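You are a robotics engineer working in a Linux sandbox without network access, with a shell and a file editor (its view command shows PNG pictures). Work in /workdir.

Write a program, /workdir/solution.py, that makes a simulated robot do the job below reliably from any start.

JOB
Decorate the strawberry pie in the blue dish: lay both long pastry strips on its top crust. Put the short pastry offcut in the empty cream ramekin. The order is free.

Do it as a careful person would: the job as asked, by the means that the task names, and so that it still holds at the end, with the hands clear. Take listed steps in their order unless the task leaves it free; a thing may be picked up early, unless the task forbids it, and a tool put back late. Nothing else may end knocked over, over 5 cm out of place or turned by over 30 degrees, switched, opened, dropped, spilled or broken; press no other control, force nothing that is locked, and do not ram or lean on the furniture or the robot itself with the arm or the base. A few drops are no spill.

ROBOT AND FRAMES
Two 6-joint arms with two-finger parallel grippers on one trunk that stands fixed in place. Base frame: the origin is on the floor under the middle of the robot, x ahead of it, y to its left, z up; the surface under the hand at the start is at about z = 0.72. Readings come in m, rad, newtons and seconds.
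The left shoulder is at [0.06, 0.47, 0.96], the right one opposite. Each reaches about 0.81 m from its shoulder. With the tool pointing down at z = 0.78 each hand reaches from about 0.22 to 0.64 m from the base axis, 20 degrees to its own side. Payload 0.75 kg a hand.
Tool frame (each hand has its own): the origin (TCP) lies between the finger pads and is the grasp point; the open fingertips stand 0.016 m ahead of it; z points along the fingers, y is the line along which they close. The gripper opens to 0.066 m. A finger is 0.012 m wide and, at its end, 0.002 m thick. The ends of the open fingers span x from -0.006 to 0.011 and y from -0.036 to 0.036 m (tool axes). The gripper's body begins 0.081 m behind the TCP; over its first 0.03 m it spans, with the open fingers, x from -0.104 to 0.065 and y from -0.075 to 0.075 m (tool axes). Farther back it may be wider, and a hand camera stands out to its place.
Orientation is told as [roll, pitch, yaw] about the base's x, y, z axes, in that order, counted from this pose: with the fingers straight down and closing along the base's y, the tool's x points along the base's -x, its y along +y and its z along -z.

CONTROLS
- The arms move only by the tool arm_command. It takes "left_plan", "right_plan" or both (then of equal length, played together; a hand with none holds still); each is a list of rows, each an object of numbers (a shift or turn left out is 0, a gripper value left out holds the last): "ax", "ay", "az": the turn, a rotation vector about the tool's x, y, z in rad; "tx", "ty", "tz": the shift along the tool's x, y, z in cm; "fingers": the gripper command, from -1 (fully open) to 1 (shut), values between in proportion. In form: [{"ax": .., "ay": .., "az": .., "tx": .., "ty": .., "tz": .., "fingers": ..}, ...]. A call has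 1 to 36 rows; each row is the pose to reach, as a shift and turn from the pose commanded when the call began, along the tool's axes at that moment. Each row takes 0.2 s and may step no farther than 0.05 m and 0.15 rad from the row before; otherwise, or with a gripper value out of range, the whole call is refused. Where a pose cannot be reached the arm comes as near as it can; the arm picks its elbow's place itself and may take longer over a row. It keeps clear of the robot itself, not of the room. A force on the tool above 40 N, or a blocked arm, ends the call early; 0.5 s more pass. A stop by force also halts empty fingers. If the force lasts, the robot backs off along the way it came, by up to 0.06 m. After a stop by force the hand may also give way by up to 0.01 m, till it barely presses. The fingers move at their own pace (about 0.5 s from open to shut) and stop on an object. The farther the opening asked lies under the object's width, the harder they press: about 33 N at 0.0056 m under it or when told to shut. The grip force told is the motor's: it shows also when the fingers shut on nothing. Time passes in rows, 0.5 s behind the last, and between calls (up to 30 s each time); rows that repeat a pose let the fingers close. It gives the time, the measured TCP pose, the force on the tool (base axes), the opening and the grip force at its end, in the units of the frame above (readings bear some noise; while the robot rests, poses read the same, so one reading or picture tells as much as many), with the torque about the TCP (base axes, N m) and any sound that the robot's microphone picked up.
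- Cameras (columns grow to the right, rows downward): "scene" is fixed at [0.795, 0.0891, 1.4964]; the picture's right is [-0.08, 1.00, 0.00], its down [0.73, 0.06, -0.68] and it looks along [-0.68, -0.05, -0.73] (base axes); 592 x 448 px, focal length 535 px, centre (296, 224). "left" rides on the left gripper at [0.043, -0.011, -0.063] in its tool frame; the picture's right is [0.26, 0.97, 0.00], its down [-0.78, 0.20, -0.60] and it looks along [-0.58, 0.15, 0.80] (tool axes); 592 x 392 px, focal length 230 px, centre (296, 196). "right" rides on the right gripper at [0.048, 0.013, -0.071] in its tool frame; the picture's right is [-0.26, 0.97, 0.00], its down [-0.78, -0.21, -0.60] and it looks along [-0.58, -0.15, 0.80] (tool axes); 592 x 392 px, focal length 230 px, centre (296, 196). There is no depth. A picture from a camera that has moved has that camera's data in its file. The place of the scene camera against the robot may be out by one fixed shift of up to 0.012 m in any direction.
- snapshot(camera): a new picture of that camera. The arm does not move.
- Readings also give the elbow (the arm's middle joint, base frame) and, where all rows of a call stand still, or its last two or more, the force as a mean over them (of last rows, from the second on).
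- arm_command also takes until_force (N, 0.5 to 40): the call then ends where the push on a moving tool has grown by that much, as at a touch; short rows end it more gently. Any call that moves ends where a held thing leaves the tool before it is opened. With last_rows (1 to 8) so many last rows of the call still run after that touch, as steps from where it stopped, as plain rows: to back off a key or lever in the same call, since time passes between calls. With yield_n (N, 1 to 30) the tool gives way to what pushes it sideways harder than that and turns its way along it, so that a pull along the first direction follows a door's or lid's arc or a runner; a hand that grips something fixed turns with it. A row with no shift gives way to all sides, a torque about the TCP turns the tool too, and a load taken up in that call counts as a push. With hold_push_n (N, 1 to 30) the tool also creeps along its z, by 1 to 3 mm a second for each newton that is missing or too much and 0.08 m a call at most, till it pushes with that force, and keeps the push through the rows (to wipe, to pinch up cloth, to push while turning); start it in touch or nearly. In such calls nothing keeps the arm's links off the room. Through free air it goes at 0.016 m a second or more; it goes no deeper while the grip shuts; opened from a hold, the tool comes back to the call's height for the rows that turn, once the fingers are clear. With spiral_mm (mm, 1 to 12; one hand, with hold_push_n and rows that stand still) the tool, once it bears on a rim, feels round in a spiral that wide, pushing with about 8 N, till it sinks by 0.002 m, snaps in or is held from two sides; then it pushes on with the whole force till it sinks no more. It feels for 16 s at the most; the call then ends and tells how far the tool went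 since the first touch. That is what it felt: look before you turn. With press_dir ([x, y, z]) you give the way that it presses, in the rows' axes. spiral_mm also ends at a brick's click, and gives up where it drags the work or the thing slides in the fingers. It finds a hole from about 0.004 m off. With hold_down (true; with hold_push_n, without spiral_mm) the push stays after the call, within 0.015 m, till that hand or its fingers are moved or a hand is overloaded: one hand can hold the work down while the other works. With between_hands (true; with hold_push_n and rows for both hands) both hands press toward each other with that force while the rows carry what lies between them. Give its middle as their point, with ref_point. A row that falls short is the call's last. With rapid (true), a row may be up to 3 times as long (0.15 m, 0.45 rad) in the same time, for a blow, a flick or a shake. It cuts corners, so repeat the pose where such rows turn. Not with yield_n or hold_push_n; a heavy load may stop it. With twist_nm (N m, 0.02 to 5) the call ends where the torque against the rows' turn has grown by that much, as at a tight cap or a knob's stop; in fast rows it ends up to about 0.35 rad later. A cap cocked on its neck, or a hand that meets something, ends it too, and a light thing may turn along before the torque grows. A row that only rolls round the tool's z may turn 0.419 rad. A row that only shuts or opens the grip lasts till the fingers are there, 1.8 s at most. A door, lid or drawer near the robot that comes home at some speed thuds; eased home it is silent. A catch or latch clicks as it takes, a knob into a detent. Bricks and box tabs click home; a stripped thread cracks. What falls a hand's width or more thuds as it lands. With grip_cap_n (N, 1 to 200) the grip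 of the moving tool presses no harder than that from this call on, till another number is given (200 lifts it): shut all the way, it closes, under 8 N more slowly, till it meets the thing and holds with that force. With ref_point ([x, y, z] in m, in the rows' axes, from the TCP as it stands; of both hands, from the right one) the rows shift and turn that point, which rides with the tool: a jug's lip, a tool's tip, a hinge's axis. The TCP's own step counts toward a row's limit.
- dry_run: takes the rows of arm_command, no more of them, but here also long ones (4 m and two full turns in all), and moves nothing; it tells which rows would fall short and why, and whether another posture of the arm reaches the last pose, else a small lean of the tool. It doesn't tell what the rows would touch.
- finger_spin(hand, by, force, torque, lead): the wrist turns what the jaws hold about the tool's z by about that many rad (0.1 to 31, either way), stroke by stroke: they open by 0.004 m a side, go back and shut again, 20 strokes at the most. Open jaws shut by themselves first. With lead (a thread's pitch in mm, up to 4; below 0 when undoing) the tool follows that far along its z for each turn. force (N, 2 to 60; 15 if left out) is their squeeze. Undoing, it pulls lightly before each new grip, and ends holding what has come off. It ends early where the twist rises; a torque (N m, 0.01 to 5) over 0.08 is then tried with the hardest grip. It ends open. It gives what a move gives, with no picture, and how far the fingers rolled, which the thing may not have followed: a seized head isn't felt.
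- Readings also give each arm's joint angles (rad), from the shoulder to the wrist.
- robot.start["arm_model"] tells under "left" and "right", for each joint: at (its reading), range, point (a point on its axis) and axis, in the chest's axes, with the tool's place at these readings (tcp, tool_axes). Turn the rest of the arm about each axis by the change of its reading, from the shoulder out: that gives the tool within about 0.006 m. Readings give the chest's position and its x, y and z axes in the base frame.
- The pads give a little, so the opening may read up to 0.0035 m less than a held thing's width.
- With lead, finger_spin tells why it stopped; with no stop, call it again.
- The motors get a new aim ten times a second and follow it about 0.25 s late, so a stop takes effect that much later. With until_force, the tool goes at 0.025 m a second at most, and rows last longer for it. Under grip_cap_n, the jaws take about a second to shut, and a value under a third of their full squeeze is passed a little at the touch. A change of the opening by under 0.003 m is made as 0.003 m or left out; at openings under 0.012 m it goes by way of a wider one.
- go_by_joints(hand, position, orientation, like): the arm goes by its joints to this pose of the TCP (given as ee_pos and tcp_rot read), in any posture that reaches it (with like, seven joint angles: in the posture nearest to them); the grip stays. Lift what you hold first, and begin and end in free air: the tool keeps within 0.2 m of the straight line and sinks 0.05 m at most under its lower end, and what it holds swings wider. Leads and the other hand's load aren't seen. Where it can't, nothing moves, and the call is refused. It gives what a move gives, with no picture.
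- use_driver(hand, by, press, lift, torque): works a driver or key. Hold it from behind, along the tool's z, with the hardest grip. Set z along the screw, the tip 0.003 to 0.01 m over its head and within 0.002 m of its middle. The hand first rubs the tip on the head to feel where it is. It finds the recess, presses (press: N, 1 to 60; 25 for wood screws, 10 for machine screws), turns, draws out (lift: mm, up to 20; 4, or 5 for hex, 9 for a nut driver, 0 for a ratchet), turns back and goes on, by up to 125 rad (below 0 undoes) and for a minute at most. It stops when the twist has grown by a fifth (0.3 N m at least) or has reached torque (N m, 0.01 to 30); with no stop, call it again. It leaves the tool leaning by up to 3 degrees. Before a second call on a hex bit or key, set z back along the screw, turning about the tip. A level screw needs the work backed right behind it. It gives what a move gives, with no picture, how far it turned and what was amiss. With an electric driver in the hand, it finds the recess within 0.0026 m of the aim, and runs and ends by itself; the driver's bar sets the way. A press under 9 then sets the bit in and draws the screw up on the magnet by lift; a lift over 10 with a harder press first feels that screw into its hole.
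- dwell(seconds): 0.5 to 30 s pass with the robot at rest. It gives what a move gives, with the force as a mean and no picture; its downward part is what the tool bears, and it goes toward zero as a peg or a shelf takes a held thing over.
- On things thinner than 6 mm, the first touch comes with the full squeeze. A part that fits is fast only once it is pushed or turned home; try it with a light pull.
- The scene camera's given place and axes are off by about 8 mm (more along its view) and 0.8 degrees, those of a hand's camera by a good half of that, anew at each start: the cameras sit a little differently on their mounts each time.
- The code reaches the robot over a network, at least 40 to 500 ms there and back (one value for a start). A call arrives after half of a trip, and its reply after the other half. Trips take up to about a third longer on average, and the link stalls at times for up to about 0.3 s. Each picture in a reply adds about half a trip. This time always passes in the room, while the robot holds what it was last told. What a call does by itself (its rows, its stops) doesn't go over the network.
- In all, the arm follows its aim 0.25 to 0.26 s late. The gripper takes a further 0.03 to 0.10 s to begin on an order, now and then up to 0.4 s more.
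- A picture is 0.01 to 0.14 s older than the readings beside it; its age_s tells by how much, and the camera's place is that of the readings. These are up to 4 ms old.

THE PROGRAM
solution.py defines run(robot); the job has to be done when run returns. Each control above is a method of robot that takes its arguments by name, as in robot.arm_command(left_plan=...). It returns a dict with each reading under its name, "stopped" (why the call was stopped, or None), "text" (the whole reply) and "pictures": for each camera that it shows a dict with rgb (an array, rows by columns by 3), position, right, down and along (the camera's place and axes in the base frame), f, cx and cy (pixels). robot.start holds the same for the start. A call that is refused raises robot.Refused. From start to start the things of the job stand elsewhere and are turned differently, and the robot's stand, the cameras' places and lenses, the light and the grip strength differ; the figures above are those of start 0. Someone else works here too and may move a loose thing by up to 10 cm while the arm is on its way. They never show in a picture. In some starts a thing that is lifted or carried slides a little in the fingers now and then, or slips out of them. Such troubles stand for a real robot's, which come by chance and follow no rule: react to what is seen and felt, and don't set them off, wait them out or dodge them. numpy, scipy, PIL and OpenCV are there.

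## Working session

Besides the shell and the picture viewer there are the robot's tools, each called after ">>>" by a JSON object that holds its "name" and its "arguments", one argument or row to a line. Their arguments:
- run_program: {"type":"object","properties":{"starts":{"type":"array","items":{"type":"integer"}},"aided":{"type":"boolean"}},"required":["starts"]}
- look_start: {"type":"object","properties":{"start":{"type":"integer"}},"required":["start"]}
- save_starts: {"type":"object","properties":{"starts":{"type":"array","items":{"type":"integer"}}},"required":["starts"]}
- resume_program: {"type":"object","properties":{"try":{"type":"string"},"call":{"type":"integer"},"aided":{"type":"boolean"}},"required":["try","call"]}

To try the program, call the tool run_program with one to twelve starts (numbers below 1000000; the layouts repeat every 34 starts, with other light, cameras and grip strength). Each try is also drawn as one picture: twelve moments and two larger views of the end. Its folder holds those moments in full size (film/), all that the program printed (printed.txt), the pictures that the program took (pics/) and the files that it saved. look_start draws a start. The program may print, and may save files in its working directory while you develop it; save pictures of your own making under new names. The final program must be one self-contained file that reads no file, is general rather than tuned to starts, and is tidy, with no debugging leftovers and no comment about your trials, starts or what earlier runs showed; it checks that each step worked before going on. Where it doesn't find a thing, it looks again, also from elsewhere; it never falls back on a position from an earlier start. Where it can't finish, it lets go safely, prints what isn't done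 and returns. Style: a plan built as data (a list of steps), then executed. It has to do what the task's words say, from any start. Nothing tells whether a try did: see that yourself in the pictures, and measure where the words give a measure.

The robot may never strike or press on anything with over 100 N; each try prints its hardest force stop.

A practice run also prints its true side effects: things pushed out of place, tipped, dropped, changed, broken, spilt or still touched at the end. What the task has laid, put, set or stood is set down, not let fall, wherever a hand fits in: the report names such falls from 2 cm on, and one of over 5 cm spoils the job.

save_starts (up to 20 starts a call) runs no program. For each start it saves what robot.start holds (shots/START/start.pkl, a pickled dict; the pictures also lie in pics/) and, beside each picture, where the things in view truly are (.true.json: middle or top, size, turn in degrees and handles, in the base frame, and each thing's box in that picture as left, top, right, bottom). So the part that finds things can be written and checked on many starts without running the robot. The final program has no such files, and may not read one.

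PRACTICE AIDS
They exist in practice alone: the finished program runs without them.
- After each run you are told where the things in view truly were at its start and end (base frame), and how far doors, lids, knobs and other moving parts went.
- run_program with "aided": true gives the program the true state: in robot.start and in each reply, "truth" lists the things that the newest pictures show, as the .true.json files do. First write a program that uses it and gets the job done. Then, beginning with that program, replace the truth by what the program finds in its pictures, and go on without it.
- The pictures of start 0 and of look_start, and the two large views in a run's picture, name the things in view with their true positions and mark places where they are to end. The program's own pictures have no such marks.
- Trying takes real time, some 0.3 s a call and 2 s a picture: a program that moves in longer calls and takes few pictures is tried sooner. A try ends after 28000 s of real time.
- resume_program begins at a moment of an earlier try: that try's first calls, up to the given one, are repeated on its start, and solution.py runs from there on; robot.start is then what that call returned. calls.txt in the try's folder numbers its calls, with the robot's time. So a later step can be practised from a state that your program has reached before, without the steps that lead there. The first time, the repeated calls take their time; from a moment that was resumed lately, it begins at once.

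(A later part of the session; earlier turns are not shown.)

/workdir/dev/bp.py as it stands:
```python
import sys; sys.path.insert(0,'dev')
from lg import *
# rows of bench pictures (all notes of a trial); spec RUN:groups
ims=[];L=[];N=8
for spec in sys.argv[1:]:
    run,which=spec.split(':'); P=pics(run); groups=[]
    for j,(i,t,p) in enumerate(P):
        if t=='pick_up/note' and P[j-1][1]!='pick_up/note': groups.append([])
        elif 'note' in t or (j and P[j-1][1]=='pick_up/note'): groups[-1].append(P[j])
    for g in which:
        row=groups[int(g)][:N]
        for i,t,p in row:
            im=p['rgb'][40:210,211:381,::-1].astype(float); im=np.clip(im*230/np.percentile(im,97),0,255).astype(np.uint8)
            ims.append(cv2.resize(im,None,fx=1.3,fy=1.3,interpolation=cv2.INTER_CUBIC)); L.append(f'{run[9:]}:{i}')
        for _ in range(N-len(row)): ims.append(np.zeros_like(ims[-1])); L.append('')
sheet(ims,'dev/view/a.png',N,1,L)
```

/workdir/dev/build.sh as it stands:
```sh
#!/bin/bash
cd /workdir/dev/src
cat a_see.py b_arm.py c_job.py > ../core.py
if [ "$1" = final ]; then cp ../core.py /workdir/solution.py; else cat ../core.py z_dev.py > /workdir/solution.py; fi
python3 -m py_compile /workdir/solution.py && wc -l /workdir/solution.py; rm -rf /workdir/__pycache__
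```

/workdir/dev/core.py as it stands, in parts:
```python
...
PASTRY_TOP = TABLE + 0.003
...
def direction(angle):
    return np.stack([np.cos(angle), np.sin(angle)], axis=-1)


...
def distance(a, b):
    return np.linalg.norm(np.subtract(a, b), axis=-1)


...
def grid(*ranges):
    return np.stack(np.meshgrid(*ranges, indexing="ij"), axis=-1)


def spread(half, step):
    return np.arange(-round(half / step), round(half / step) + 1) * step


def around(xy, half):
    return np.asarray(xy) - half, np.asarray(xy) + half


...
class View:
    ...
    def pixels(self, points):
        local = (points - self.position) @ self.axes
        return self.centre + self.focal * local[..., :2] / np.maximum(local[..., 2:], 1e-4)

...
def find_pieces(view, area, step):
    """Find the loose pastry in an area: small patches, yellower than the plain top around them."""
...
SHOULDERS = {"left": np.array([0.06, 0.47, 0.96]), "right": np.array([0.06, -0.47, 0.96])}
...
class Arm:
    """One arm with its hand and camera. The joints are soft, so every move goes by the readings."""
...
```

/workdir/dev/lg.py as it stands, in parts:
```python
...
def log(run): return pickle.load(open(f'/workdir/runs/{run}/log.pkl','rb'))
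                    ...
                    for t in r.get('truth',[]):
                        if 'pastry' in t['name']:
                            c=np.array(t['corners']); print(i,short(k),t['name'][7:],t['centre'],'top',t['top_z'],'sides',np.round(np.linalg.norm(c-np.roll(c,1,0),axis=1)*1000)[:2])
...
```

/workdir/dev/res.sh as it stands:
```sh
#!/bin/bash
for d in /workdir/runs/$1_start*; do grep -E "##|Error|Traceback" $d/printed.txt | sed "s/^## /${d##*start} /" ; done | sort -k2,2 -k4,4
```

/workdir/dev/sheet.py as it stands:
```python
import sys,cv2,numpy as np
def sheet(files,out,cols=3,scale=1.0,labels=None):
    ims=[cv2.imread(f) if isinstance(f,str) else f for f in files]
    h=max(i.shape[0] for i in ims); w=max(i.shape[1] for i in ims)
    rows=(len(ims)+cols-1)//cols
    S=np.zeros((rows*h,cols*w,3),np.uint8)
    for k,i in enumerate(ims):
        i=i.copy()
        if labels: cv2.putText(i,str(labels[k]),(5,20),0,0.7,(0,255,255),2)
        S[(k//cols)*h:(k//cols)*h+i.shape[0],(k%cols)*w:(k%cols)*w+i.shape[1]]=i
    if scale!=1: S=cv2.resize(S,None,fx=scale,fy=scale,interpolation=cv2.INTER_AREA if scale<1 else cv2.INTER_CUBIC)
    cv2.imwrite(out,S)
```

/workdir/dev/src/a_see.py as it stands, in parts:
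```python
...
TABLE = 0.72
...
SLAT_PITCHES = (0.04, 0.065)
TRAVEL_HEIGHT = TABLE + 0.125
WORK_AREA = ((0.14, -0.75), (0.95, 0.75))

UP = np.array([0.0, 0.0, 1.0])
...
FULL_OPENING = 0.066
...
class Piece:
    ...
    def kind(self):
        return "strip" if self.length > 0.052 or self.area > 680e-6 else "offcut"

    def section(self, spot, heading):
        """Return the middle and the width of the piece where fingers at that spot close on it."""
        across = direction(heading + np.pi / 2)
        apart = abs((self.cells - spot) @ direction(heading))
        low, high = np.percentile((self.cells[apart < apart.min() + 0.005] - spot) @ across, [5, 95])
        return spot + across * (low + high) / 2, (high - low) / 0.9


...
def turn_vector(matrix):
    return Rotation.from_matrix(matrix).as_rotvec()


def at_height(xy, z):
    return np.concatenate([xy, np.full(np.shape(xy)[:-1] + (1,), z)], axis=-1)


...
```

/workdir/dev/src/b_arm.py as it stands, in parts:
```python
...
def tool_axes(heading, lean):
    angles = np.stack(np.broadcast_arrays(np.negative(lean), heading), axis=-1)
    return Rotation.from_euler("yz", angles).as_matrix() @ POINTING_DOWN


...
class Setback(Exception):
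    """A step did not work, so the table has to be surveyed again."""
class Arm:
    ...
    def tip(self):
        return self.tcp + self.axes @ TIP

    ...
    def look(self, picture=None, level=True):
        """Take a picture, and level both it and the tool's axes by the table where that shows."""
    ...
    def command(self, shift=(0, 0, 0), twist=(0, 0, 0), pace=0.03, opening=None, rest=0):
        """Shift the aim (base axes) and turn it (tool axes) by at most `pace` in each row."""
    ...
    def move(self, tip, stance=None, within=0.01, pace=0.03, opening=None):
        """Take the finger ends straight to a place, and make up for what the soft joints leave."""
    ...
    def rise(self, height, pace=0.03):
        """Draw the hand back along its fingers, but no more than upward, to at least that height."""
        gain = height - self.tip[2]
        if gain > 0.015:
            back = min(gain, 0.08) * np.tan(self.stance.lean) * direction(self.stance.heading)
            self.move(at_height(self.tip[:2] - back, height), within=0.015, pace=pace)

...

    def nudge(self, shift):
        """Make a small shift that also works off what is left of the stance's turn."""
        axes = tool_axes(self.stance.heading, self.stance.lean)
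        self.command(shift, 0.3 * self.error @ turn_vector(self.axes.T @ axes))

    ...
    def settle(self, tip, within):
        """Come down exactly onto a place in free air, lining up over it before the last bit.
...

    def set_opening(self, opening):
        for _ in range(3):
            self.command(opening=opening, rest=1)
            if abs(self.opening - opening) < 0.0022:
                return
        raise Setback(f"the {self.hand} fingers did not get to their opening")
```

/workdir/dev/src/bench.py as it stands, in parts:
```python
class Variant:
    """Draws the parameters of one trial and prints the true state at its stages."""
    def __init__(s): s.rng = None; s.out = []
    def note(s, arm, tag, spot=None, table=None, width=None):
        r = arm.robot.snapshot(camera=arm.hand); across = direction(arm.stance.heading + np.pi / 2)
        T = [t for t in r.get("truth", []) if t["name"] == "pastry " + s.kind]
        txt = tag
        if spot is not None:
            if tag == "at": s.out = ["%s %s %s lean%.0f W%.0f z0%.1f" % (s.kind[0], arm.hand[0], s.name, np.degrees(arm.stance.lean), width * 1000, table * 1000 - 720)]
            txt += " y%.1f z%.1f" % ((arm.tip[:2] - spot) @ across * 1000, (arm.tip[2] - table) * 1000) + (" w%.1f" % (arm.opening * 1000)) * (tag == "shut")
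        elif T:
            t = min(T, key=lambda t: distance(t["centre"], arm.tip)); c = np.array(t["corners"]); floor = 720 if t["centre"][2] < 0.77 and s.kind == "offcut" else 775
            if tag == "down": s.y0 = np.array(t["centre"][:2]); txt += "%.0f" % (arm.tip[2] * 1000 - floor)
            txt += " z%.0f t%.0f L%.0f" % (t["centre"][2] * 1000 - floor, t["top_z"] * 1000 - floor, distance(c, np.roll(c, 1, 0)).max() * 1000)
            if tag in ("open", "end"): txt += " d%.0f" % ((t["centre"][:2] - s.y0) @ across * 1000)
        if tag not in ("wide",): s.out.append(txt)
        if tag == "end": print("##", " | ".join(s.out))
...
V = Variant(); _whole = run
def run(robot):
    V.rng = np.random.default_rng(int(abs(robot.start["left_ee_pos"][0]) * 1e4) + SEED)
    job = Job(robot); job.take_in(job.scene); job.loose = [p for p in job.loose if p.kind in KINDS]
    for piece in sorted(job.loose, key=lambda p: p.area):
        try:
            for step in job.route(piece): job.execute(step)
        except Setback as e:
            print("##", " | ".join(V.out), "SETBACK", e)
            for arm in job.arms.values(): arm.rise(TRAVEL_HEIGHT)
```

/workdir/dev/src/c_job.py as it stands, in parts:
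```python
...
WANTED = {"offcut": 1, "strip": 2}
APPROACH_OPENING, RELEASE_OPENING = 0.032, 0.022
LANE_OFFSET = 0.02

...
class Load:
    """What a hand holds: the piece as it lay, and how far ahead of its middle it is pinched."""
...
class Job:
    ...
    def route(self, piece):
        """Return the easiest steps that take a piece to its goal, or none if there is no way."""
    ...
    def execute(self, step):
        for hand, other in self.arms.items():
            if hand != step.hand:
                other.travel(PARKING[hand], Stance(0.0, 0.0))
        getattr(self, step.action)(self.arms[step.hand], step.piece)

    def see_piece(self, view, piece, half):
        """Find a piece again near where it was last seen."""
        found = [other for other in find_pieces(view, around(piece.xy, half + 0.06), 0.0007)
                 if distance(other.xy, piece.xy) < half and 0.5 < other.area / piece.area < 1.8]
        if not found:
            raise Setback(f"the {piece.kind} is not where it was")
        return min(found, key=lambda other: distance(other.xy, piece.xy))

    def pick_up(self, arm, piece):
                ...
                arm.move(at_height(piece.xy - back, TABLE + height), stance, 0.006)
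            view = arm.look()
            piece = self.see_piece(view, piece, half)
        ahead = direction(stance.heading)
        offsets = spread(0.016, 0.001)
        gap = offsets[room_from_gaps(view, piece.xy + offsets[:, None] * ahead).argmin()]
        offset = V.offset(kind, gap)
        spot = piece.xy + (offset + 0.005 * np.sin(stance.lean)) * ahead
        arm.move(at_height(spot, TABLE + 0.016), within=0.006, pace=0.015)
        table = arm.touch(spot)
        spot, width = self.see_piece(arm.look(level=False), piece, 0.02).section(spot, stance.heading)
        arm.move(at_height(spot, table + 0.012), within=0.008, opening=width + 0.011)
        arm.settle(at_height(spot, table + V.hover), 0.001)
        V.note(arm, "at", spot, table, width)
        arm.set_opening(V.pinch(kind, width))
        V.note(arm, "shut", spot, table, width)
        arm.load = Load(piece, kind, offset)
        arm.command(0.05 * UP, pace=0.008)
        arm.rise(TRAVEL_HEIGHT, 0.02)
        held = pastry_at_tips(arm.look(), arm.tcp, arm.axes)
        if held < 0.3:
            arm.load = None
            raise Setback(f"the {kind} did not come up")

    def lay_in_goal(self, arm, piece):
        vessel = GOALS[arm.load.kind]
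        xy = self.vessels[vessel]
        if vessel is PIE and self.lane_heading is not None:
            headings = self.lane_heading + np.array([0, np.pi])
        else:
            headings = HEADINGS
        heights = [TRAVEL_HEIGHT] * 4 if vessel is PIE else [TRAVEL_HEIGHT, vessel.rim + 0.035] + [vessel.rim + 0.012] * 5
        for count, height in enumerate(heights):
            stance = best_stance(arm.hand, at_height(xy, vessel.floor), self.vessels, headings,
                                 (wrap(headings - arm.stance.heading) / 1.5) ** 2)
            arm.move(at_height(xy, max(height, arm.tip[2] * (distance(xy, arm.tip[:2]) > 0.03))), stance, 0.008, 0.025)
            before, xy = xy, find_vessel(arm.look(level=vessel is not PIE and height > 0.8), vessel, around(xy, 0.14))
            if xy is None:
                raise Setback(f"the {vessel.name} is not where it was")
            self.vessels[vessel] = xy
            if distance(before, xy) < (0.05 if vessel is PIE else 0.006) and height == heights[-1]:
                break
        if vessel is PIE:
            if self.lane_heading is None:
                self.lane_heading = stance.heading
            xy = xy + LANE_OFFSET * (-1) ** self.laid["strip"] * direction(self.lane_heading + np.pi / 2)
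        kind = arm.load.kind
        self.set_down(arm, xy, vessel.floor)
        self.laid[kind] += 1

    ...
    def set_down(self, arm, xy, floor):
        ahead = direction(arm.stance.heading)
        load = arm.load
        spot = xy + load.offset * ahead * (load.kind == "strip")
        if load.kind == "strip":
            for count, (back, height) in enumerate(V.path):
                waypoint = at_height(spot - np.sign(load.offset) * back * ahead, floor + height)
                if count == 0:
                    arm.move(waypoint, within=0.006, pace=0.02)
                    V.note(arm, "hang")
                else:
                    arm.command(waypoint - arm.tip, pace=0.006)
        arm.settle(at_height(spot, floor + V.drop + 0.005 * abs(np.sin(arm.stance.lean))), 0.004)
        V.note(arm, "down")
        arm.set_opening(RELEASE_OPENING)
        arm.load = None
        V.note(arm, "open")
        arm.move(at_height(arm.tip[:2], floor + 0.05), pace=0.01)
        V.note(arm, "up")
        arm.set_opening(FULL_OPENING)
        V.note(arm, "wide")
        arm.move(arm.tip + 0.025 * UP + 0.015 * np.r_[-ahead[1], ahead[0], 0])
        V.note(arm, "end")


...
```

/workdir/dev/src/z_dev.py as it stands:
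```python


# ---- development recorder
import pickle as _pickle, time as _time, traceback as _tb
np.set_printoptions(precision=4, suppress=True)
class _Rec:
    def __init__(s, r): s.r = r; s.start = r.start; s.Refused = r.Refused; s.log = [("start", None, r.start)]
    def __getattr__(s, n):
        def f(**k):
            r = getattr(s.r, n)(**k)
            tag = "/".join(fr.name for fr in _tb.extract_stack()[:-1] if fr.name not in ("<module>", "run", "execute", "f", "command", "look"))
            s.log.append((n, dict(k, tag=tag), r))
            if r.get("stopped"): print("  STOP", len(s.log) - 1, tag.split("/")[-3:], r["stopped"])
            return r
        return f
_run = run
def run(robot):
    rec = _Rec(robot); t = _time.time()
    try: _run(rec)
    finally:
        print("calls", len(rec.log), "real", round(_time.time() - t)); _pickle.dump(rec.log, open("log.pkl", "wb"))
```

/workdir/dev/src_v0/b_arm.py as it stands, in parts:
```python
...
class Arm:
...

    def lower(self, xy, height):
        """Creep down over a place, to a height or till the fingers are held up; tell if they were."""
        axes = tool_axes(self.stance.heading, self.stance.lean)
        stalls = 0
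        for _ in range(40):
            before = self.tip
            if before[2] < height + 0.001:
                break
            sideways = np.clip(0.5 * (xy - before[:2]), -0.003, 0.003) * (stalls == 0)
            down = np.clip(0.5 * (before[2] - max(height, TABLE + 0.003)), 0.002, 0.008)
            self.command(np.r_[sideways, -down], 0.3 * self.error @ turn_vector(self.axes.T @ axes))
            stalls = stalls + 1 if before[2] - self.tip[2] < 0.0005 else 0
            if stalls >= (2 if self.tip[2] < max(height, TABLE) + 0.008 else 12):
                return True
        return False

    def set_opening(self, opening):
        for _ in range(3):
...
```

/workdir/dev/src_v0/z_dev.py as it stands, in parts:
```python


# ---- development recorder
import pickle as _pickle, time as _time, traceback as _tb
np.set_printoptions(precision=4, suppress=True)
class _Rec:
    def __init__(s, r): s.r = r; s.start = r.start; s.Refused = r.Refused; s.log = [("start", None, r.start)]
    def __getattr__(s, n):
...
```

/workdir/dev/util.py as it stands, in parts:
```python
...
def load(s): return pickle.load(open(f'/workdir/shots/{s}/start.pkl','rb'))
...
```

```bash
cd /workdir && python3 - <<'E'
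p='dev/src/b_arm.py'; s=open(p).read()
a=s.index("    def nudge(self"); b=s.index("    def set_opening")
s=s[:a]+'''    def lower(self, xy, height):
        """Creep down over a place, to a height or till the fingers are held up; tell if they were."""
        axes = tool_axes(self.stance.heading, self.stance.lean)
        stalls = 0
        for _ in range(40):
            before = self.tip
            if before[2] < height + 0.0015:
                break
            sideways = np.clip(0.7 * (xy - before[:2]), -0.004, 0.004) * (stalls == 0)
            down = np.clip(0.6 * (before[2] - max(height, TABLE + 0.003)), 0.002, 0.01)
            self.command(np.r_[sideways, -down], 0.3 * self.error @ turn_vector(self.axes.T @ axes))
            stalls = stalls + 1 if before[2] - self.tip[2] < 0.0005 else 0
            if stalls >= (2 if self.tip[2] < max(height, TABLE) + 0.007 else 8):
                return True
        return False

'''+s[b:]
open(p,'w').write(s)
p='dev/src/a_see.py'; s=open(p).read()
s=s.replace("TRAVEL_HEIGHT = TABLE + 0.125\n","TRAVEL_HEIGHT = TABLE + 0.125\nCARRY_HEIGHT = TABLE + 0.17  # lets a hanging strip clear the pie's rim\n")
s=s.replace('''    def section(self, spot, heading):
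        """Return the middle and the width of the piece where fingers at that spot close on it."""''','''    def middle_at(self, spot, heading):
        """Return the point midway between the piece's edges where fingers at a spot close on it."""''').replace("return spot + across * (low + high) / 2, (high - low) / 0.9","return spot + across * (low + high) / 2")
open(p,'w').write(s)
p='dev/src/c_job.py'; s=open(p).read()
a=s.index("        arm.move(at_height(spot, TABLE + 0.016)"); b=s.index("        held = pastry")
s=s[:a]+'''        arm.move(at_height(spot, TABLE + 0.016), within=0.005, pace=0.015)
        spot = self.see_piece(arm.look(level=False), piece, 0.02).middle_at(spot, stance.heading)
        if not arm.lower(spot, TABLE - 0.012):
            raise Setback("the fingers did not find the table")
        arm.command(0.008 * UP)
        table = arm.tip[2]
        V.note(arm, "at", spot, table, 0)
        arm.set_opening(V.share)
        V.note(arm, "shut", spot, table, 0)
        arm.load = Load(piece, kind, offset)
        arm.command(0.06 * UP, pace=0.01)
        arm.rise(CARRY_HEIGHT if kind == "strip" else TRAVEL_HEIGHT, 0.025)
'''+s[b:]
s=s.replace("[TRAVEL_HEIGHT] * 4 if","[CARRY_HEIGHT] * 4 if").replace("0.032, 0.022","0.026, 0.022").replace("LANE_OFFSET = 0.02","LANE_OFFSET = 0.022")
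s=s.replace("arm.settle(at_height(spot, floor + V.drop + 0.005 * abs(np.sin(arm.stance.lean))), 0.004)","arm.lower(spot, floor + V.drop + 0.005 * abs(np.sin(arm.stance.lean)))")
open(p,'w').write(s)
p='dev/src/bench.py'; s=open(p).read()
s=s.replace('''lean%.0f W%.0f z0%.1f" % (s.kind[0], arm.hand[0], s.name, np.degrees(arm.stance.lean), width * 1000, table * 1000 - 720)''','''l%.0f x%.2f" % (s.kind[0], arm.hand[0], s.name, np.degrees(arm.stance.lean), spot[0])''')
s=s.replace('''" y%.1f z%.1f" % ((arm.tip[:2] - spot) @ across * 1000, (arm.tip[2] - table) * 1000)''','''" y%.1f" % ((arm.tip[:2] - spot) @ across * 1000)''')
s=s.replace('''not in ("wide",)''','''not in ("wide", "open")''')
open(p,'w').write(s)
E
cat > dev/src/v4.py <<'E'

SEED = 4; KINDS = ("strip",)
def draw(V, kind, gap):
    V.drop = 0.005; side = -np.sign(gap) or 1
    V.share = 0.0065; k = V.rng.integers(4); V.name = "CDDE"[k]
    if k == 0: V.path = [(0.052, 0.065), (0.025, 0.034), (0, 0.010)]; return gap - side * 0.009
    V.path = [(0.048, 0.06), (0.022, 0.03), (0, 0.010)]; return side * (0.014 if k < 3 else 0.011)
E
dev/bench.sh v4
```

```text
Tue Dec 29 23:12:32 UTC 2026
```

>>> {"name": "run_program", "arguments": {
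  "starts": [0,1,2,3,4,5,6,8],
  "aided": true
}}

```text
start 0: the program ran to its end; ended at 70 s after 65 calls; force stops 0; side effects: none; picture: runs/011_start0/film.png
truly, at the start (base frame, m): pastry offcut middle [0.379, -0.07, 0.722]; ramekin middle [0.255, -0.263, 0.743], turned -52.0 degrees; pastry strip middle [0.349, 0.028, 0.722]; strawberry pie middle [0.372, 0.337, 0.753]; pastry strip middle [0.449, 0.035, 0.722]; pie dish middle [0.372, 0.334, 0.751], turned 0.0 degrees; baking sheet middle [0.39, 0.33, 0.729], turned 0.0 degrees
truly, at the end (base frame, m): pastry offcut middle [0.379, -0.07, 0.722]; ramekin middle [0.255, -0.263, 0.743], turned -52.0 degrees; pastry strip middle [0.333, 0.01, 0.725]; strawberry pie middle [0.372, 0.337, 0.753]; pastry strip middle [0.384, 0.338, 0.78]; pie dish middle [0.372, 0.334, 0.751], turned 0.0 degrees; baking sheet middle [0.39, 0.33, 0.729], turned 0.0 degrees
## s l D l9 x0.45 | at y-0.7 | shut y-1.2 w6.1 | hang z31 t72 L76 | down6 z6 t12 L71 | up z5 t11 L71 | end z5 t11 L71 d0
## s l E l3 x0.35 | at y0.7 | shut y-2.1 w6.5 SETBACK the strip did not come up
calls 66 real 344

start 1: the program ran to its end; ended at 104 s after 83 calls; force stops 0; side effects: none; picture: runs/011_start1/film.png
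truly, at the start (base frame, m): pastry offcut middle [0.379, -0.07, 0.722]; ramekin middle [0.327, -0.271, 0.743], turned -156.0 degrees; pastry strip middle [0.349, 0.028, 0.722]; strawberry pie middle [0.372, 0.337, 0.753]; pastry strip middle [0.449, 0.035, 0.722]; pie dish middle [0.372, 0.334, 0.751], turned 0.0 degrees; baking sheet middle [0.39, 0.33, 0.729], turned 0.0 degrees
truly, at the end (base frame, m): pastry offcut middle [0.379, -0.07, 0.722]; ramekin middle [0.327, -0.271, 0.743], turned -156.0 degrees; pastry strip middle [0.36, 0.315, 0.779]; strawberry pie middle [0.372, 0.337, 0.753]; pastry strip middle [0.402, 0.305, 0.777]; pie dish middle [0.372, 0.334, 0.751], turned 0.0 degrees; baking sheet middle [0.39, 0.33, 0.729], turned 0.0 degrees
## s l C l9 x0.45 | at y0.1 | shut y0.2 w6.3 | hang z37 t72 L128 | down3 z2 t8 L163 | up z2 t9 L166 | end z2 t9 L166 d3
## s l D l3 x0.35 | at y-0.4 | shut y-0.1 w6.3 | hang z51 t72 L38 | down5 z5 t12 L75 | up z4 t11 L74 | end z4 t11 L74 d0
calls 84 real 621

start 2: the program ran to its end; ended at 109 s after 84 calls; force stops 0; side effects: none; picture: runs/011_start2/film.png
truly, at the start (base frame, m): pastry offcut middle [0.379, -0.07, 0.722]; ramekin middle [0.354, -0.291, 0.743], turned -179.0 degrees; pastry strip middle [0.349, 0.028, 0.722]; strawberry pie middle [0.372, 0.337, 0.753]; pastry strip middle [0.449, 0.035, 0.722]; pie dish middle [0.372, 0.334, 0.751], turned 0.0 degrees; baking sheet middle [0.39, 0.33, 0.729], turned 0.0 degrees
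truly, at the end (base frame, m): pastry offcut middle [0.379, -0.07, 0.722]; ramekin middle [0.354, -0.291, 0.743], turned -179.0 degrees; pastry strip middle [0.353, 0.324, 0.781]; strawberry pie middle [0.372, 0.337, 0.753]; pastry strip middle [0.382, 0.313, 0.778]; pie dish middle [0.372, 0.334, 0.751], turned 0.0 degrees; baking sheet middle [0.39, 0.33, 0.729], turned 0.0 degrees; dough ball middle [0.555, -0.668, 0.753]
## s l D l9 x0.45 | at y1.1 | shut y0.7 w6.1 | hang z33 t66 L61 | down4 z5 t11 L78 | up z24 t52 L98 | end z31 t75 L104 d-9
## s l D l3 x0.35 | at y0.3 | shut y1.3 w5.8 | hang z50 t70 L38 | down7 z6 t15 L68 | up z6 t15 L68 | end z3 t9 L134 d23
calls 85 real 708

start 3: the program ran to its end; ended at 73 s after 61 calls; force stops 0; side effects: none; picture: runs/011_start3/film.png
truly, at the start (base frame, m): pastry offcut middle [0.379, -0.07, 0.722]; ramekin middle [0.28, -0.134, 0.743], turned 69.0 degrees; pastry strip middle [0.349, 0.028, 0.722]; strawberry pie middle [0.372, 0.337, 0.753]; pastry strip middle [0.449, 0.035, 0.722]; pie dish middle [0.372, 0.334, 0.751], turned 0.0 degrees; baking sheet middle [0.39, 0.33, 0.729], turned 0.0 degrees
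truly, at the end (base frame, m): pastry offcut middle [0.379, -0.07, 0.722]; ramekin middle [0.28, -0.134, 0.743], turned 69.0 degrees; pastry strip middle [0.349, 0.024, 0.727]; strawberry pie middle [0.372, 0.337, 0.753]; pastry strip middle [0.391, 0.311, 0.777]; pie dish middle [0.372, 0.334, 0.751], turned 0.0 degrees; baking sheet middle [0.39, 0.33, 0.729], turned 0.0 degrees
  STOP 18 ['_run_code', 'pick_up', 'set_opening'] stopped in row 2 (left hand): the held thing left the tool; the commanded pose is now the measured one
## s l C l9 x0.45 | at y0.6 | shut y-2.3 w6.1 | hang z38 t73 L106 | down4 z2 t8 L132 | up z2 t9 L136 | end z2 t9 L136 d0
## s l D l3 x0.35 | at y1.3 | shut y1.4 w6.1 SETBACK the strip did not come up
calls 62 real 427

start 4: the program ran to its end; ended at 56 s after 60 calls; force stops 0; side effects: none; picture: runs/011_start4/film.png
truly, at the start (base frame, m): pastry offcut middle [0.671, 0.077, 0.722]; ramekin middle [0.615, -0.098, 0.743], turned 6.0 degrees; pastry strip middle [0.581, 0.125, 0.722]; strawberry pie middle [0.378, 0.36, 0.753]; pastry strip middle [0.646, 0.201, 0.722]; pie dish middle [0.38, 0.358, 0.751], turned 45.0 degrees; baking sheet middle [0.396, 0.368, 0.729], turned 45.0 degrees
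truly, at the end (base frame, m): pastry offcut middle [0.671, 0.077, 0.722]; ramekin middle [0.615, -0.098, 0.743], turned 6.0 degrees; pastry strip middle [0.577, 0.128, 0.722]; strawberry pie middle [0.378, 0.36, 0.753]; pastry strip middle [0.387, 0.379, 0.782]; pie dish middle [0.38, 0.358, 0.751], turned 45.0 degrees; baking sheet middle [0.396, 0.368, 0.729], turned 45.0 degrees
## s l D l21 x0.66 | at y-3.0 | shut y-3.4 w6.1 | hang z32 t71 L38 | down6 z8 t18 L64 | up z7 t17 L62 | end z7 t17 L62 d-2
## s l D l15 x0.59 | at y-0.1 | shut y-0.7 w6.7 SETBACK the strip did not come up
calls 61 real 268

start 5: the program ran to its end; ended at 72 s after 65 calls; force stops 0; side effects: none; picture: runs/011_start5/film.png
truly, at the start (base frame, m): pastry offcut middle [0.379, -0.02, 0.722]; ramekin middle [0.329, -0.122, 0.743], turned -89.0 degrees; pastry strip middle [0.349, 0.078, 0.722]; strawberry pie middle [0.372, 0.387, 0.753]; pastry strip middle [0.449, 0.085, 0.722]; pie dish middle [0.372, 0.384, 0.751], turned 0.0 degrees; baking sheet middle [0.39, 0.38, 0.729], turned 0.0 degrees
truly, at the end (base frame, m): pastry offcut middle [0.379, -0.02, 0.722]; ramekin middle [0.329, -0.122, 0.743], turned -89.0 degrees; pastry strip middle [0.348, 0.08, 0.723]; strawberry pie middle [0.372, 0.387, 0.753]; pastry strip middle [0.379, 0.33, 0.777]; pie dish middle [0.372, 0.384, 0.751], turned 0.0 degrees; baking sheet middle [0.39, 0.38, 0.729], turned 0.0 degrees; dough ball middle [0.555, -0.618, 0.753]; pastry board middle [0.55, -0.62, 0.728], turned -88.0 degrees
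## s l D l3 x0.45 | at y-0.6 | shut y-0.8 w6.7 | hang z33 t58 L68 | down7 z3 t8 L95 | up z17 t55 L98 | end z24 t79 L120 d16
## s l D l3 x0.35 | at y1.3 | shut y-0.6 w6.5 SETBACK the strip did not come up
calls 66 real 704

start 6: the program ran to its end; ended at 69 s after 59 calls; force stops 0; side effects: none; picture: runs/011_start6/film.png
truly, at the start (base frame, m): pastry offcut middle [0.671, 0.077, 0.722]; ramekin middle [0.684, -0.159, 0.743], turned 76.0 degrees; pastry strip middle [0.581, 0.125, 0.722]; strawberry pie middle [0.378, 0.36, 0.753]; pastry strip middle [0.646, 0.201, 0.722]; pie dish middle [0.38, 0.358, 0.751], turned 45.0 degrees; baking sheet middle [0.396, 0.368, 0.729], turned 45.0 degrees
truly, at the end (base frame, m): pastry offcut middle [0.671, 0.077, 0.722]; ramekin middle [0.684, -0.159, 0.743], turned 76.0 degrees; pastry strip middle [0.394, 0.38, 0.78]; strawberry pie middle [0.378, 0.36, 0.753]; pastry strip middle [0.597, 0.249, 0.722]; pie dish middle [0.38, 0.358, 0.751], turned 45.0 degrees; baking sheet middle [0.396, 0.368, 0.729], turned 45.0 degrees
## s l C l21 x0.64 | at y1.9 | shut y1.5 w5.9 SETBACK the strip did not come up
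## s l E l15 x0.59 | at y-0.7 | shut y-2.0 w5.9 | hang z48 t69 L31 | down4 z4 t11 L57 | up z5 t13 L59 | end z5 t13 L59 d2
calls 60 real 395

start 8: the program ran to its end; ended at 88 s after 82 calls; force stops 0; side effects: none; picture: runs/011_start8/film.png
truly, at the start (base frame, m): pastry offcut middle [0.289, -0.388, 0.722]; ramekin middle [0.242, -0.154, 0.743], turned 97.0 degrees; pastry strip middle [0.337, -0.298, 0.722]; strawberry pie middle [0.572, -0.096, 0.753]; pastry strip middle [0.413, -0.364, 0.722]; pie dish middle [0.57, -0.098, 0.751], turned -45.0 degrees
truly, at the end (base frame, m): pastry offcut middle [0.289, -0.388, 0.722]; ramekin middle [0.242, -0.154, 0.743], turned 97.0 degrees; pastry strip middle [0.552, -0.079, 0.78]; strawberry pie middle [0.572, -0.096, 0.753]; pastry strip middle [0.62, -0.132, 0.78]; pie dish middle [0.57, -0.098, 0.751], turned -45.0 degrees; baking sheet middle [0.58, -0.113, 0.729], turned -45.0 degrees
## s r E l3 x0.33 | at y-0.8 | shut y-0.7 w5.6 | hang z45 t66 L33 | down8 z5 t15 L58 | up z5 t14 L57 | end z5 t14 L57 d1
## s r D l3 x0.40 | at y-0.6 | shut y-0.6 w6.6 | hang z34 t62 L59 | down7 z6 t14 L75 | up z25 t52 L79 | end z5 t14 L57 d44
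calls 83 real 607
```

```bash
cd /workdir && sed -i 's/^ims=\[\];L=\[\];N=8/ims=[];L=[];N=9/; s/groups.append(\[\])/groups.append([P[j]])/; s/fx=1.3,fy=1.3/fx=1.2,fy=1.2/' dev/bp.py && python3 dev/bp.py 011_start0:1 011_start3:1 011_start5:01 011_start2:0 011_start8:1; for s in 0 3 5; do python3 dev/lg.py 011_start$s all 54 70 | grep -v "offcut" | cut -c1-130 | tail -9; done
```

```text
60 pick_up/note strip [0.349, 0.028, 0.722] top 0.724 sides [12. 71.]
60 pick_up/note strip [0.384, 0.338, 0.78] top 0.786 sides [10. 67.]
61 pick_up/set_opening l 2 [0. 0. 0.] t 65.3 [0.3525, 0.0209, 0.7366] F [-1.6, -0.2, 2.4] 0.0065 
62 pick_up/note strip [0.348, 0.029, 0.722] top 0.727 sides [13. 74.]
62 pick_up/note strip [0.384, 0.338, 0.78] top 0.786 sides [10. 67.]
63 _run_code/pick_up l 6 [ -2.   -1.7 -59.9] t 67.5 [0.3474, 0.029, 0.7729] F [1.0, -1.0, -9.4] 0.0065 
64 rise/move l 6 [   6.5   -6.8 -133. ] t 69.4 [0.3455, 0.0347, 0.9067] F [-0.6, -0.6, -8.6] 0.0065 
65 _run_code/pick_up strip [0.333, 0.01, 0.725] top 0.734 sides [52. 10.]
65 _run_code/pick_up strip [0.384, 0.338, 0.78] top 0.786 sides [10. 67.]
56 pick_up/note strip [0.349, 0.028, 0.722] top 0.724 sides [12. 71.]
56 pick_up/note strip [0.391, 0.311, 0.777] top 0.784 sides [  5. 135.]
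57 pick_up/set_opening l 2 [0. 0. 0.] t 67.7 [0.3539, 0.0141, 0.7394] F [3.8, -5.3, -0.3] 0.0061 
58 pick_up/note strip [0.35, 0.028, 0.722] top 0.725 sides [13. 72.]
58 pick_up/note strip [0.391, 0.311, 0.777] top 0.784 sides [  5. 135.]
59 _run_code/pick_up l 6 [ -3.7   0.4 -59.9] t 70.2 [0.3498, 0.0206, 0.7807] F [0.8, -1.5, -8.4] 0.0061 
60 rise/move l 6 [   0.9   -1.5 -125.5] t 72.2 [0.3483, 0.0256, 0.9056] F [-0.1, 1.0, -8.8] 0.0061 
61 _run_code/pick_up strip [0.349, 0.024, 0.727] top 0.738 sides [33. 14.]
61 _run_code/pick_up strip [0.391, 0.311, 0.777] top 0.784 sides [  5. 135.]
54 pick_up/lower l 1 [0.1 0.2 3.8] t 58.4 [0.3526, 0.0678, 0.7412] F [-7.2, 10.4, 4.6] 0.0257 
55 pick_up/lower l 1 [-0.5  0.4  2. ] t 59.2 [0.3525, 0.0681, 0.7391] F [-8.9, 13.1, 5.2] 0.0257 
56 pick_up/lower l 1 [-0.7  0.4  2. ] t 60.1 [0.3551, 0.0647, 0.7376] F [2.2, -1.8, 3.9] 0.0257 
57 pick_up/lower l 1 [ 2.1 -1.1  1.9] t 61.0 [0.3551, 0.0646, 0.7374] F [1.7, -1.3, 3.5] 0.0257 
58 pick_up/lower l 1 [0.1 0.1 2. ] t 61.9 [0.355, 0.0647, 0.7372] F [2.1, -1.2, 7.9] 0.0257 
59 _run_code/pick_up l 1 [-0.6 -0.2 -8. ] t 62.9 [0.3548, 0.0648, 0.7372] F [5.0, -5.1, -1.1] 0.0256 
60 pick_up/note strip [0.349, 0.078, 0.722] top 0.724 sides [12. 71.]
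60 pick_up/note strip [0.379, 0.33, 0.776] top 0.797 sides [  0. 376.]Traceback (most recent call last):
  File "/workdir/dev/lg.py", line 20, in <module>
    c=np.array(t['corners']); print(i,short(k),t['name'][7:],t['centre'],'top',t['top_z'],'sides',np.round(np.linalg.norm(c-np.roll(c,1,0),axis=1)*1000)[:2])
               ~^^^^^^^^^^^
KeyError: 'corners'
```

View /workdir/dev/view/a.png

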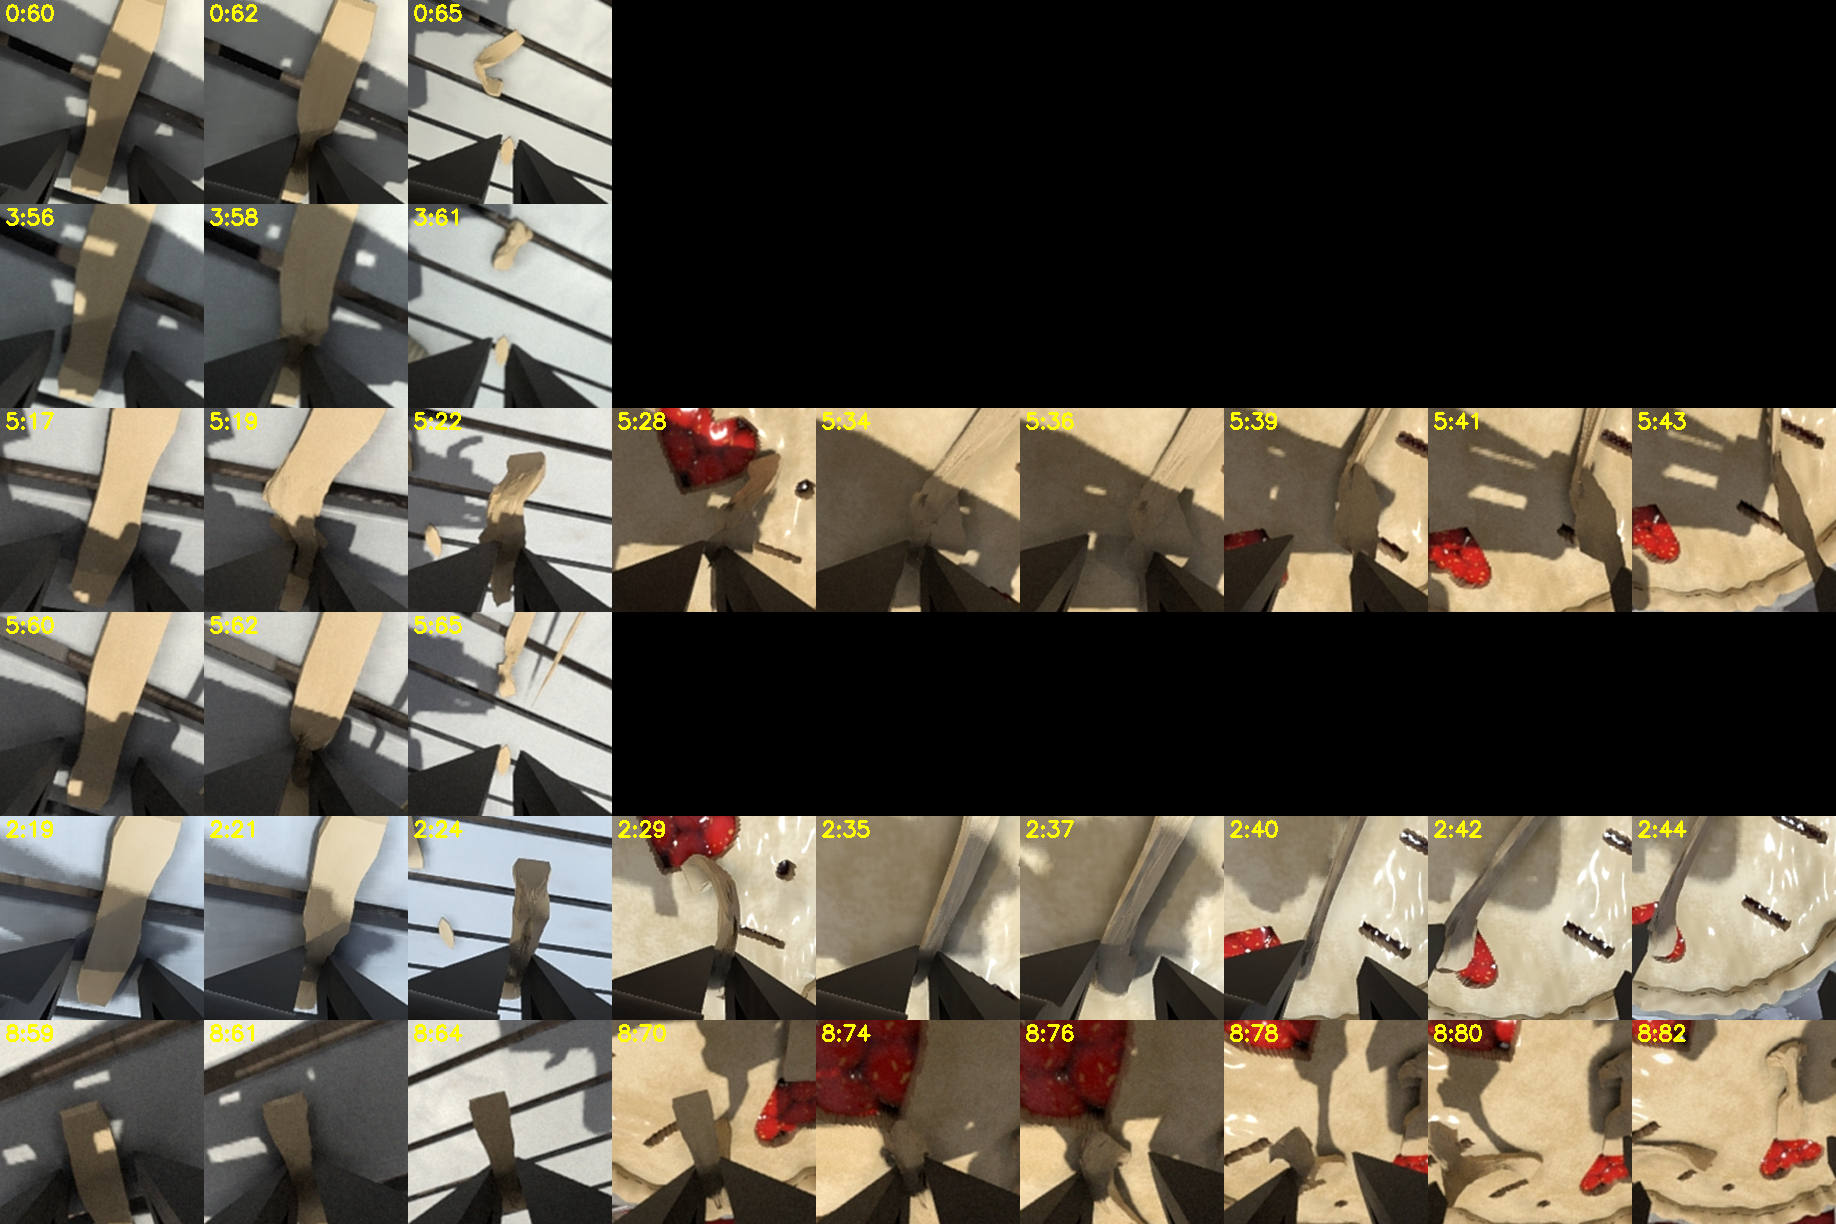

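```bash
cd /workdir && sed -i "s/if 'pastry' in t\['name'\]:/if 'corners' in t and 'pastry' in t['name']:/" dev/lg.py && dev/build.sh >/dev/null && cat > dev/t_shape.py <<'E'
import sys; sys.path.insert(0,'dev')
from lg import *
from core import *
class Play:
    def __init__(s,G): s.start=G[0][2]
ims=[];L=[]
for run in sys.argv[1:]:
    G=log(run); arms={h:Arm(Play(G),h) for h in SHOULDERS}
    for i,(n,k,r) in enumerate(G):
        if n=='arm_command':
            for a in arms.values(): a.reading=r
        elif n=='snapshot' and k['camera']!='scene' and k['tag'].endswith('pick_up'):
            a=arms[k['camera']]
            if a.opening<0.015 or a.tip[2]<0.745: continue
            v=a.look(r['pictures'][k['camera']])
            if a.tip[2]>0.78: continue
            P=min(find_pieces(v,around(a.tip[:2],0.08),0.0007),key=lambda p:distance(p.xy,a.tip[:2])); u=direction(P.angle); u=u*np.sign(u[1]); w=np.array([-u[1],u[0]])
            pts=P.xy+grid(spread(0.015,0.0001),spread(0.042,0.0001))@np.array([w,u]); px=v.pixels(at_height(pts,PASTRY_TOP)).astype(np.float32)
            im=cv2.remap(v.rgb[...,::-1].copy(),px[...,0],px[...,1],cv2.INTER_CUBIC)
            for t in range(-40,41,10): cv2.line(im,(420+t*10,285),(420+t*10,300),(0,0,255),1)
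            for t in range(-10,11,5): cv2.line(im,(0,150+t*10),(15,150+t*10),(0,0,255),1)
            ims.append(im); L.append(f'{run} {i} L{P.length*1000:.0f} A{P.area*1e6:.0f}')
sheet(ims,'dev/view/a.png',3,0.7,L)
E
python3 dev/t_shape.py 010_start1 010_start2
```

```text
(no output)
```

View /workdir/dev/view/a.png

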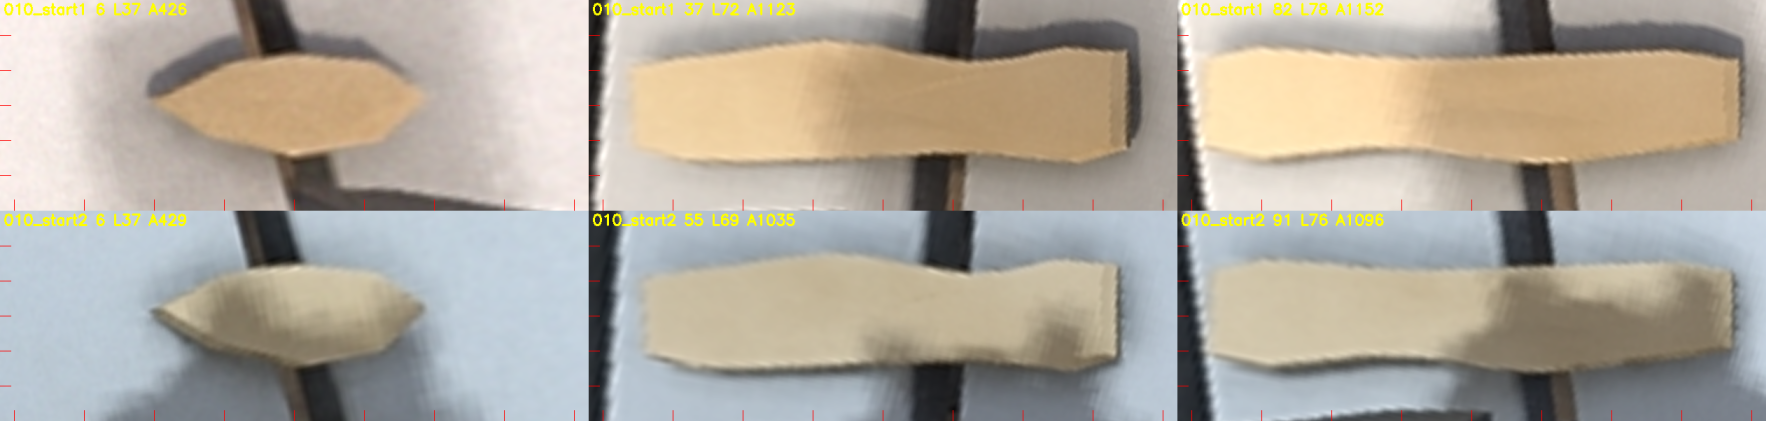

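```bash
cd /workdir && python3 - <<'E'
p='dev/src/a_see.py'; s=open(p).read()
s=s.replace('''    def middle_at(self, spot, heading):
        """Return the point midway between the piece's edges where fingers at a spot close on it."""''','''    def section(self, spot, heading):
        """Return the middle and the width of the piece where fingers at a spot close on it."""''').replace("return spot + across * (low + high) / 2","return spot + across * (low + high) / 2, (high - low) / 0.9")
open(p,'w').write(s)
p='dev/src/c_job.py'; s=open(p).read()
s=s.replace("spot = self.see_piece(arm.look(level=False), piece, 0.02).middle_at(spot, stance.heading)","spot, width = self.see_piece(arm.look(level=False), piece, 0.02).section(spot, stance.heading)")
s=s.replace('''        V.note(arm, "at", spot, table, 0)
        arm.set_opening(V.share)
        V.note(arm, "shut", spot, table, 0)
''','''        V.note(arm, "at", spot, table, width)
        V.close(arm, width)
        V.note(arm, "shut", spot, table, width)
''').replace("        arm.command(0.06 * UP, pace=0.01)\n        arm.rise(CARRY","        arm.command(0.06 * UP, pace=0.01)\n        if V.on_table: return V.table_trial(arm, spot, table)\n        arm.rise(CARRY")
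open(p,'w').write(s)
p='dev/src/bench.py'; s=open(p).read()
s=s.replace('''l%.0f x%.2f" % (s.kind[0], arm.hand[0], s.name, np.degrees(arm.stance.lean), spot[0])''','''l%.0f W%.1f" % (s.piece, arm.hand[0], s.name, np.degrees(arm.stance.lean), width * 1000)''')
s=s.replace('''floor = 720 if t["centre"][2] < 0.77 and s.kind == "offcut" else 775''','''floor = 720 if s.on_table or s.kind == "offcut" else 775''')
s=s.replace('''("open", "end"): txt''','''("open", "end"): txt''').replace('''not in ("wide", "open")''','''not in s.quiet''')
s=s.replace('''    def __init__(s): s.rng = None; s.out = []''','''    on_table = False; quiet = ("wide", "open"); slow = 0
    def __init__(s): s.rng = None; s.out = []
    def close(s, arm, width):
        target = s.share * width + 0.0002
        if s.slow == 1:
            arm.reading = arm.robot.arm_command(**{arm.hand + "_plan": [dict(fingers=float(1 - 2 * target / FULL_OPENING))] * 5}, grip_cap_n=4)
        elif s.slow == 2:
            arm.reading = arm.robot.arm_command(**{arm.hand + "_plan": [dict(fingers=float(1 - 2 * (target + k * 0.0035) / FULL_OPENING)) for k in (3, 3, 2, 2, 1, 1, 0, 0)]})
        else: arm.set_opening(target)
    def table_trial(s, arm, spot, table):
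        ahead = direction(arm.stance.heading); side = 0.1 * direction(arm.stance.heading + np.pi / 2) * np.sign(direction(arm.stance.heading + np.pi / 2)[0] * -1)
        arm.command(np.r_[side, 0.035], pace=0.02, rest=2); arm.command(np.r_[-side, 0], pace=0.02, rest=2); s.note(arm, "hang")
        for back, height in s.path: arm.command(at_height(spot - np.sign(arm.load.offset) * back * ahead, table + height) - arm.tip, pace=0.008)
        arm.lower(spot, table + s.drop); s.note(arm, "down")
        arm.set_opening(arm.opening + 0.0045 if s.release == 0 else 0.022); s.note(arm, "open")
        arm.move(at_height(arm.tip[:2], table + 0.035), pace=0.01); s.note(arm, "up")
        arm.set_opening(FULL_OPENING); arm.command(rest=8); s.note(arm, "end"); arm.load = None''')
s=s.replace('''        try:
            for step in job.route(piece): job.execute(step)''','''        V.piece = "o" if piece.kind == "offcut" else "B" if np.hypot(*piece.xy) == max(np.hypot(*p.xy) for p in job.loose if p.kind == "strip") else "A"
        try:
            for step in job.route(piece)[:1 if V.on_table else 9]: job.execute(step)''')
open(p,'w').write(s)
E
cat > dev/src/v5.py <<'E'

SEED = 5; KINDS = ("strip", "offcut"); Variant.on_table = True; Variant.quiet = ()
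def draw(V, kind, gap):
    V.drop = 0.008; side = -np.sign(gap) or 1
    V.slow = int(V.rng.choice([0, 2])); V.release = int(V.rng.integers(2)); V.share = 0.56 if V.piece == "A" else 0.37
    V.name = "slow%d rel%d" % (V.slow, V.release)
    if kind == "offcut": V.path = [(0, 0.025)]; return gap
    V.path = [(0.02, 0.048), (0.004, 0.028), (0, 0.018)]; return gap + side * 0.013
E
sed -i 's/sort -k2,2 -k4,4/sort -k2,2 -k4,5/' dev/res.sh; dev/bench.sh v5
```

```text
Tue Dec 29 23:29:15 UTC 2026
```

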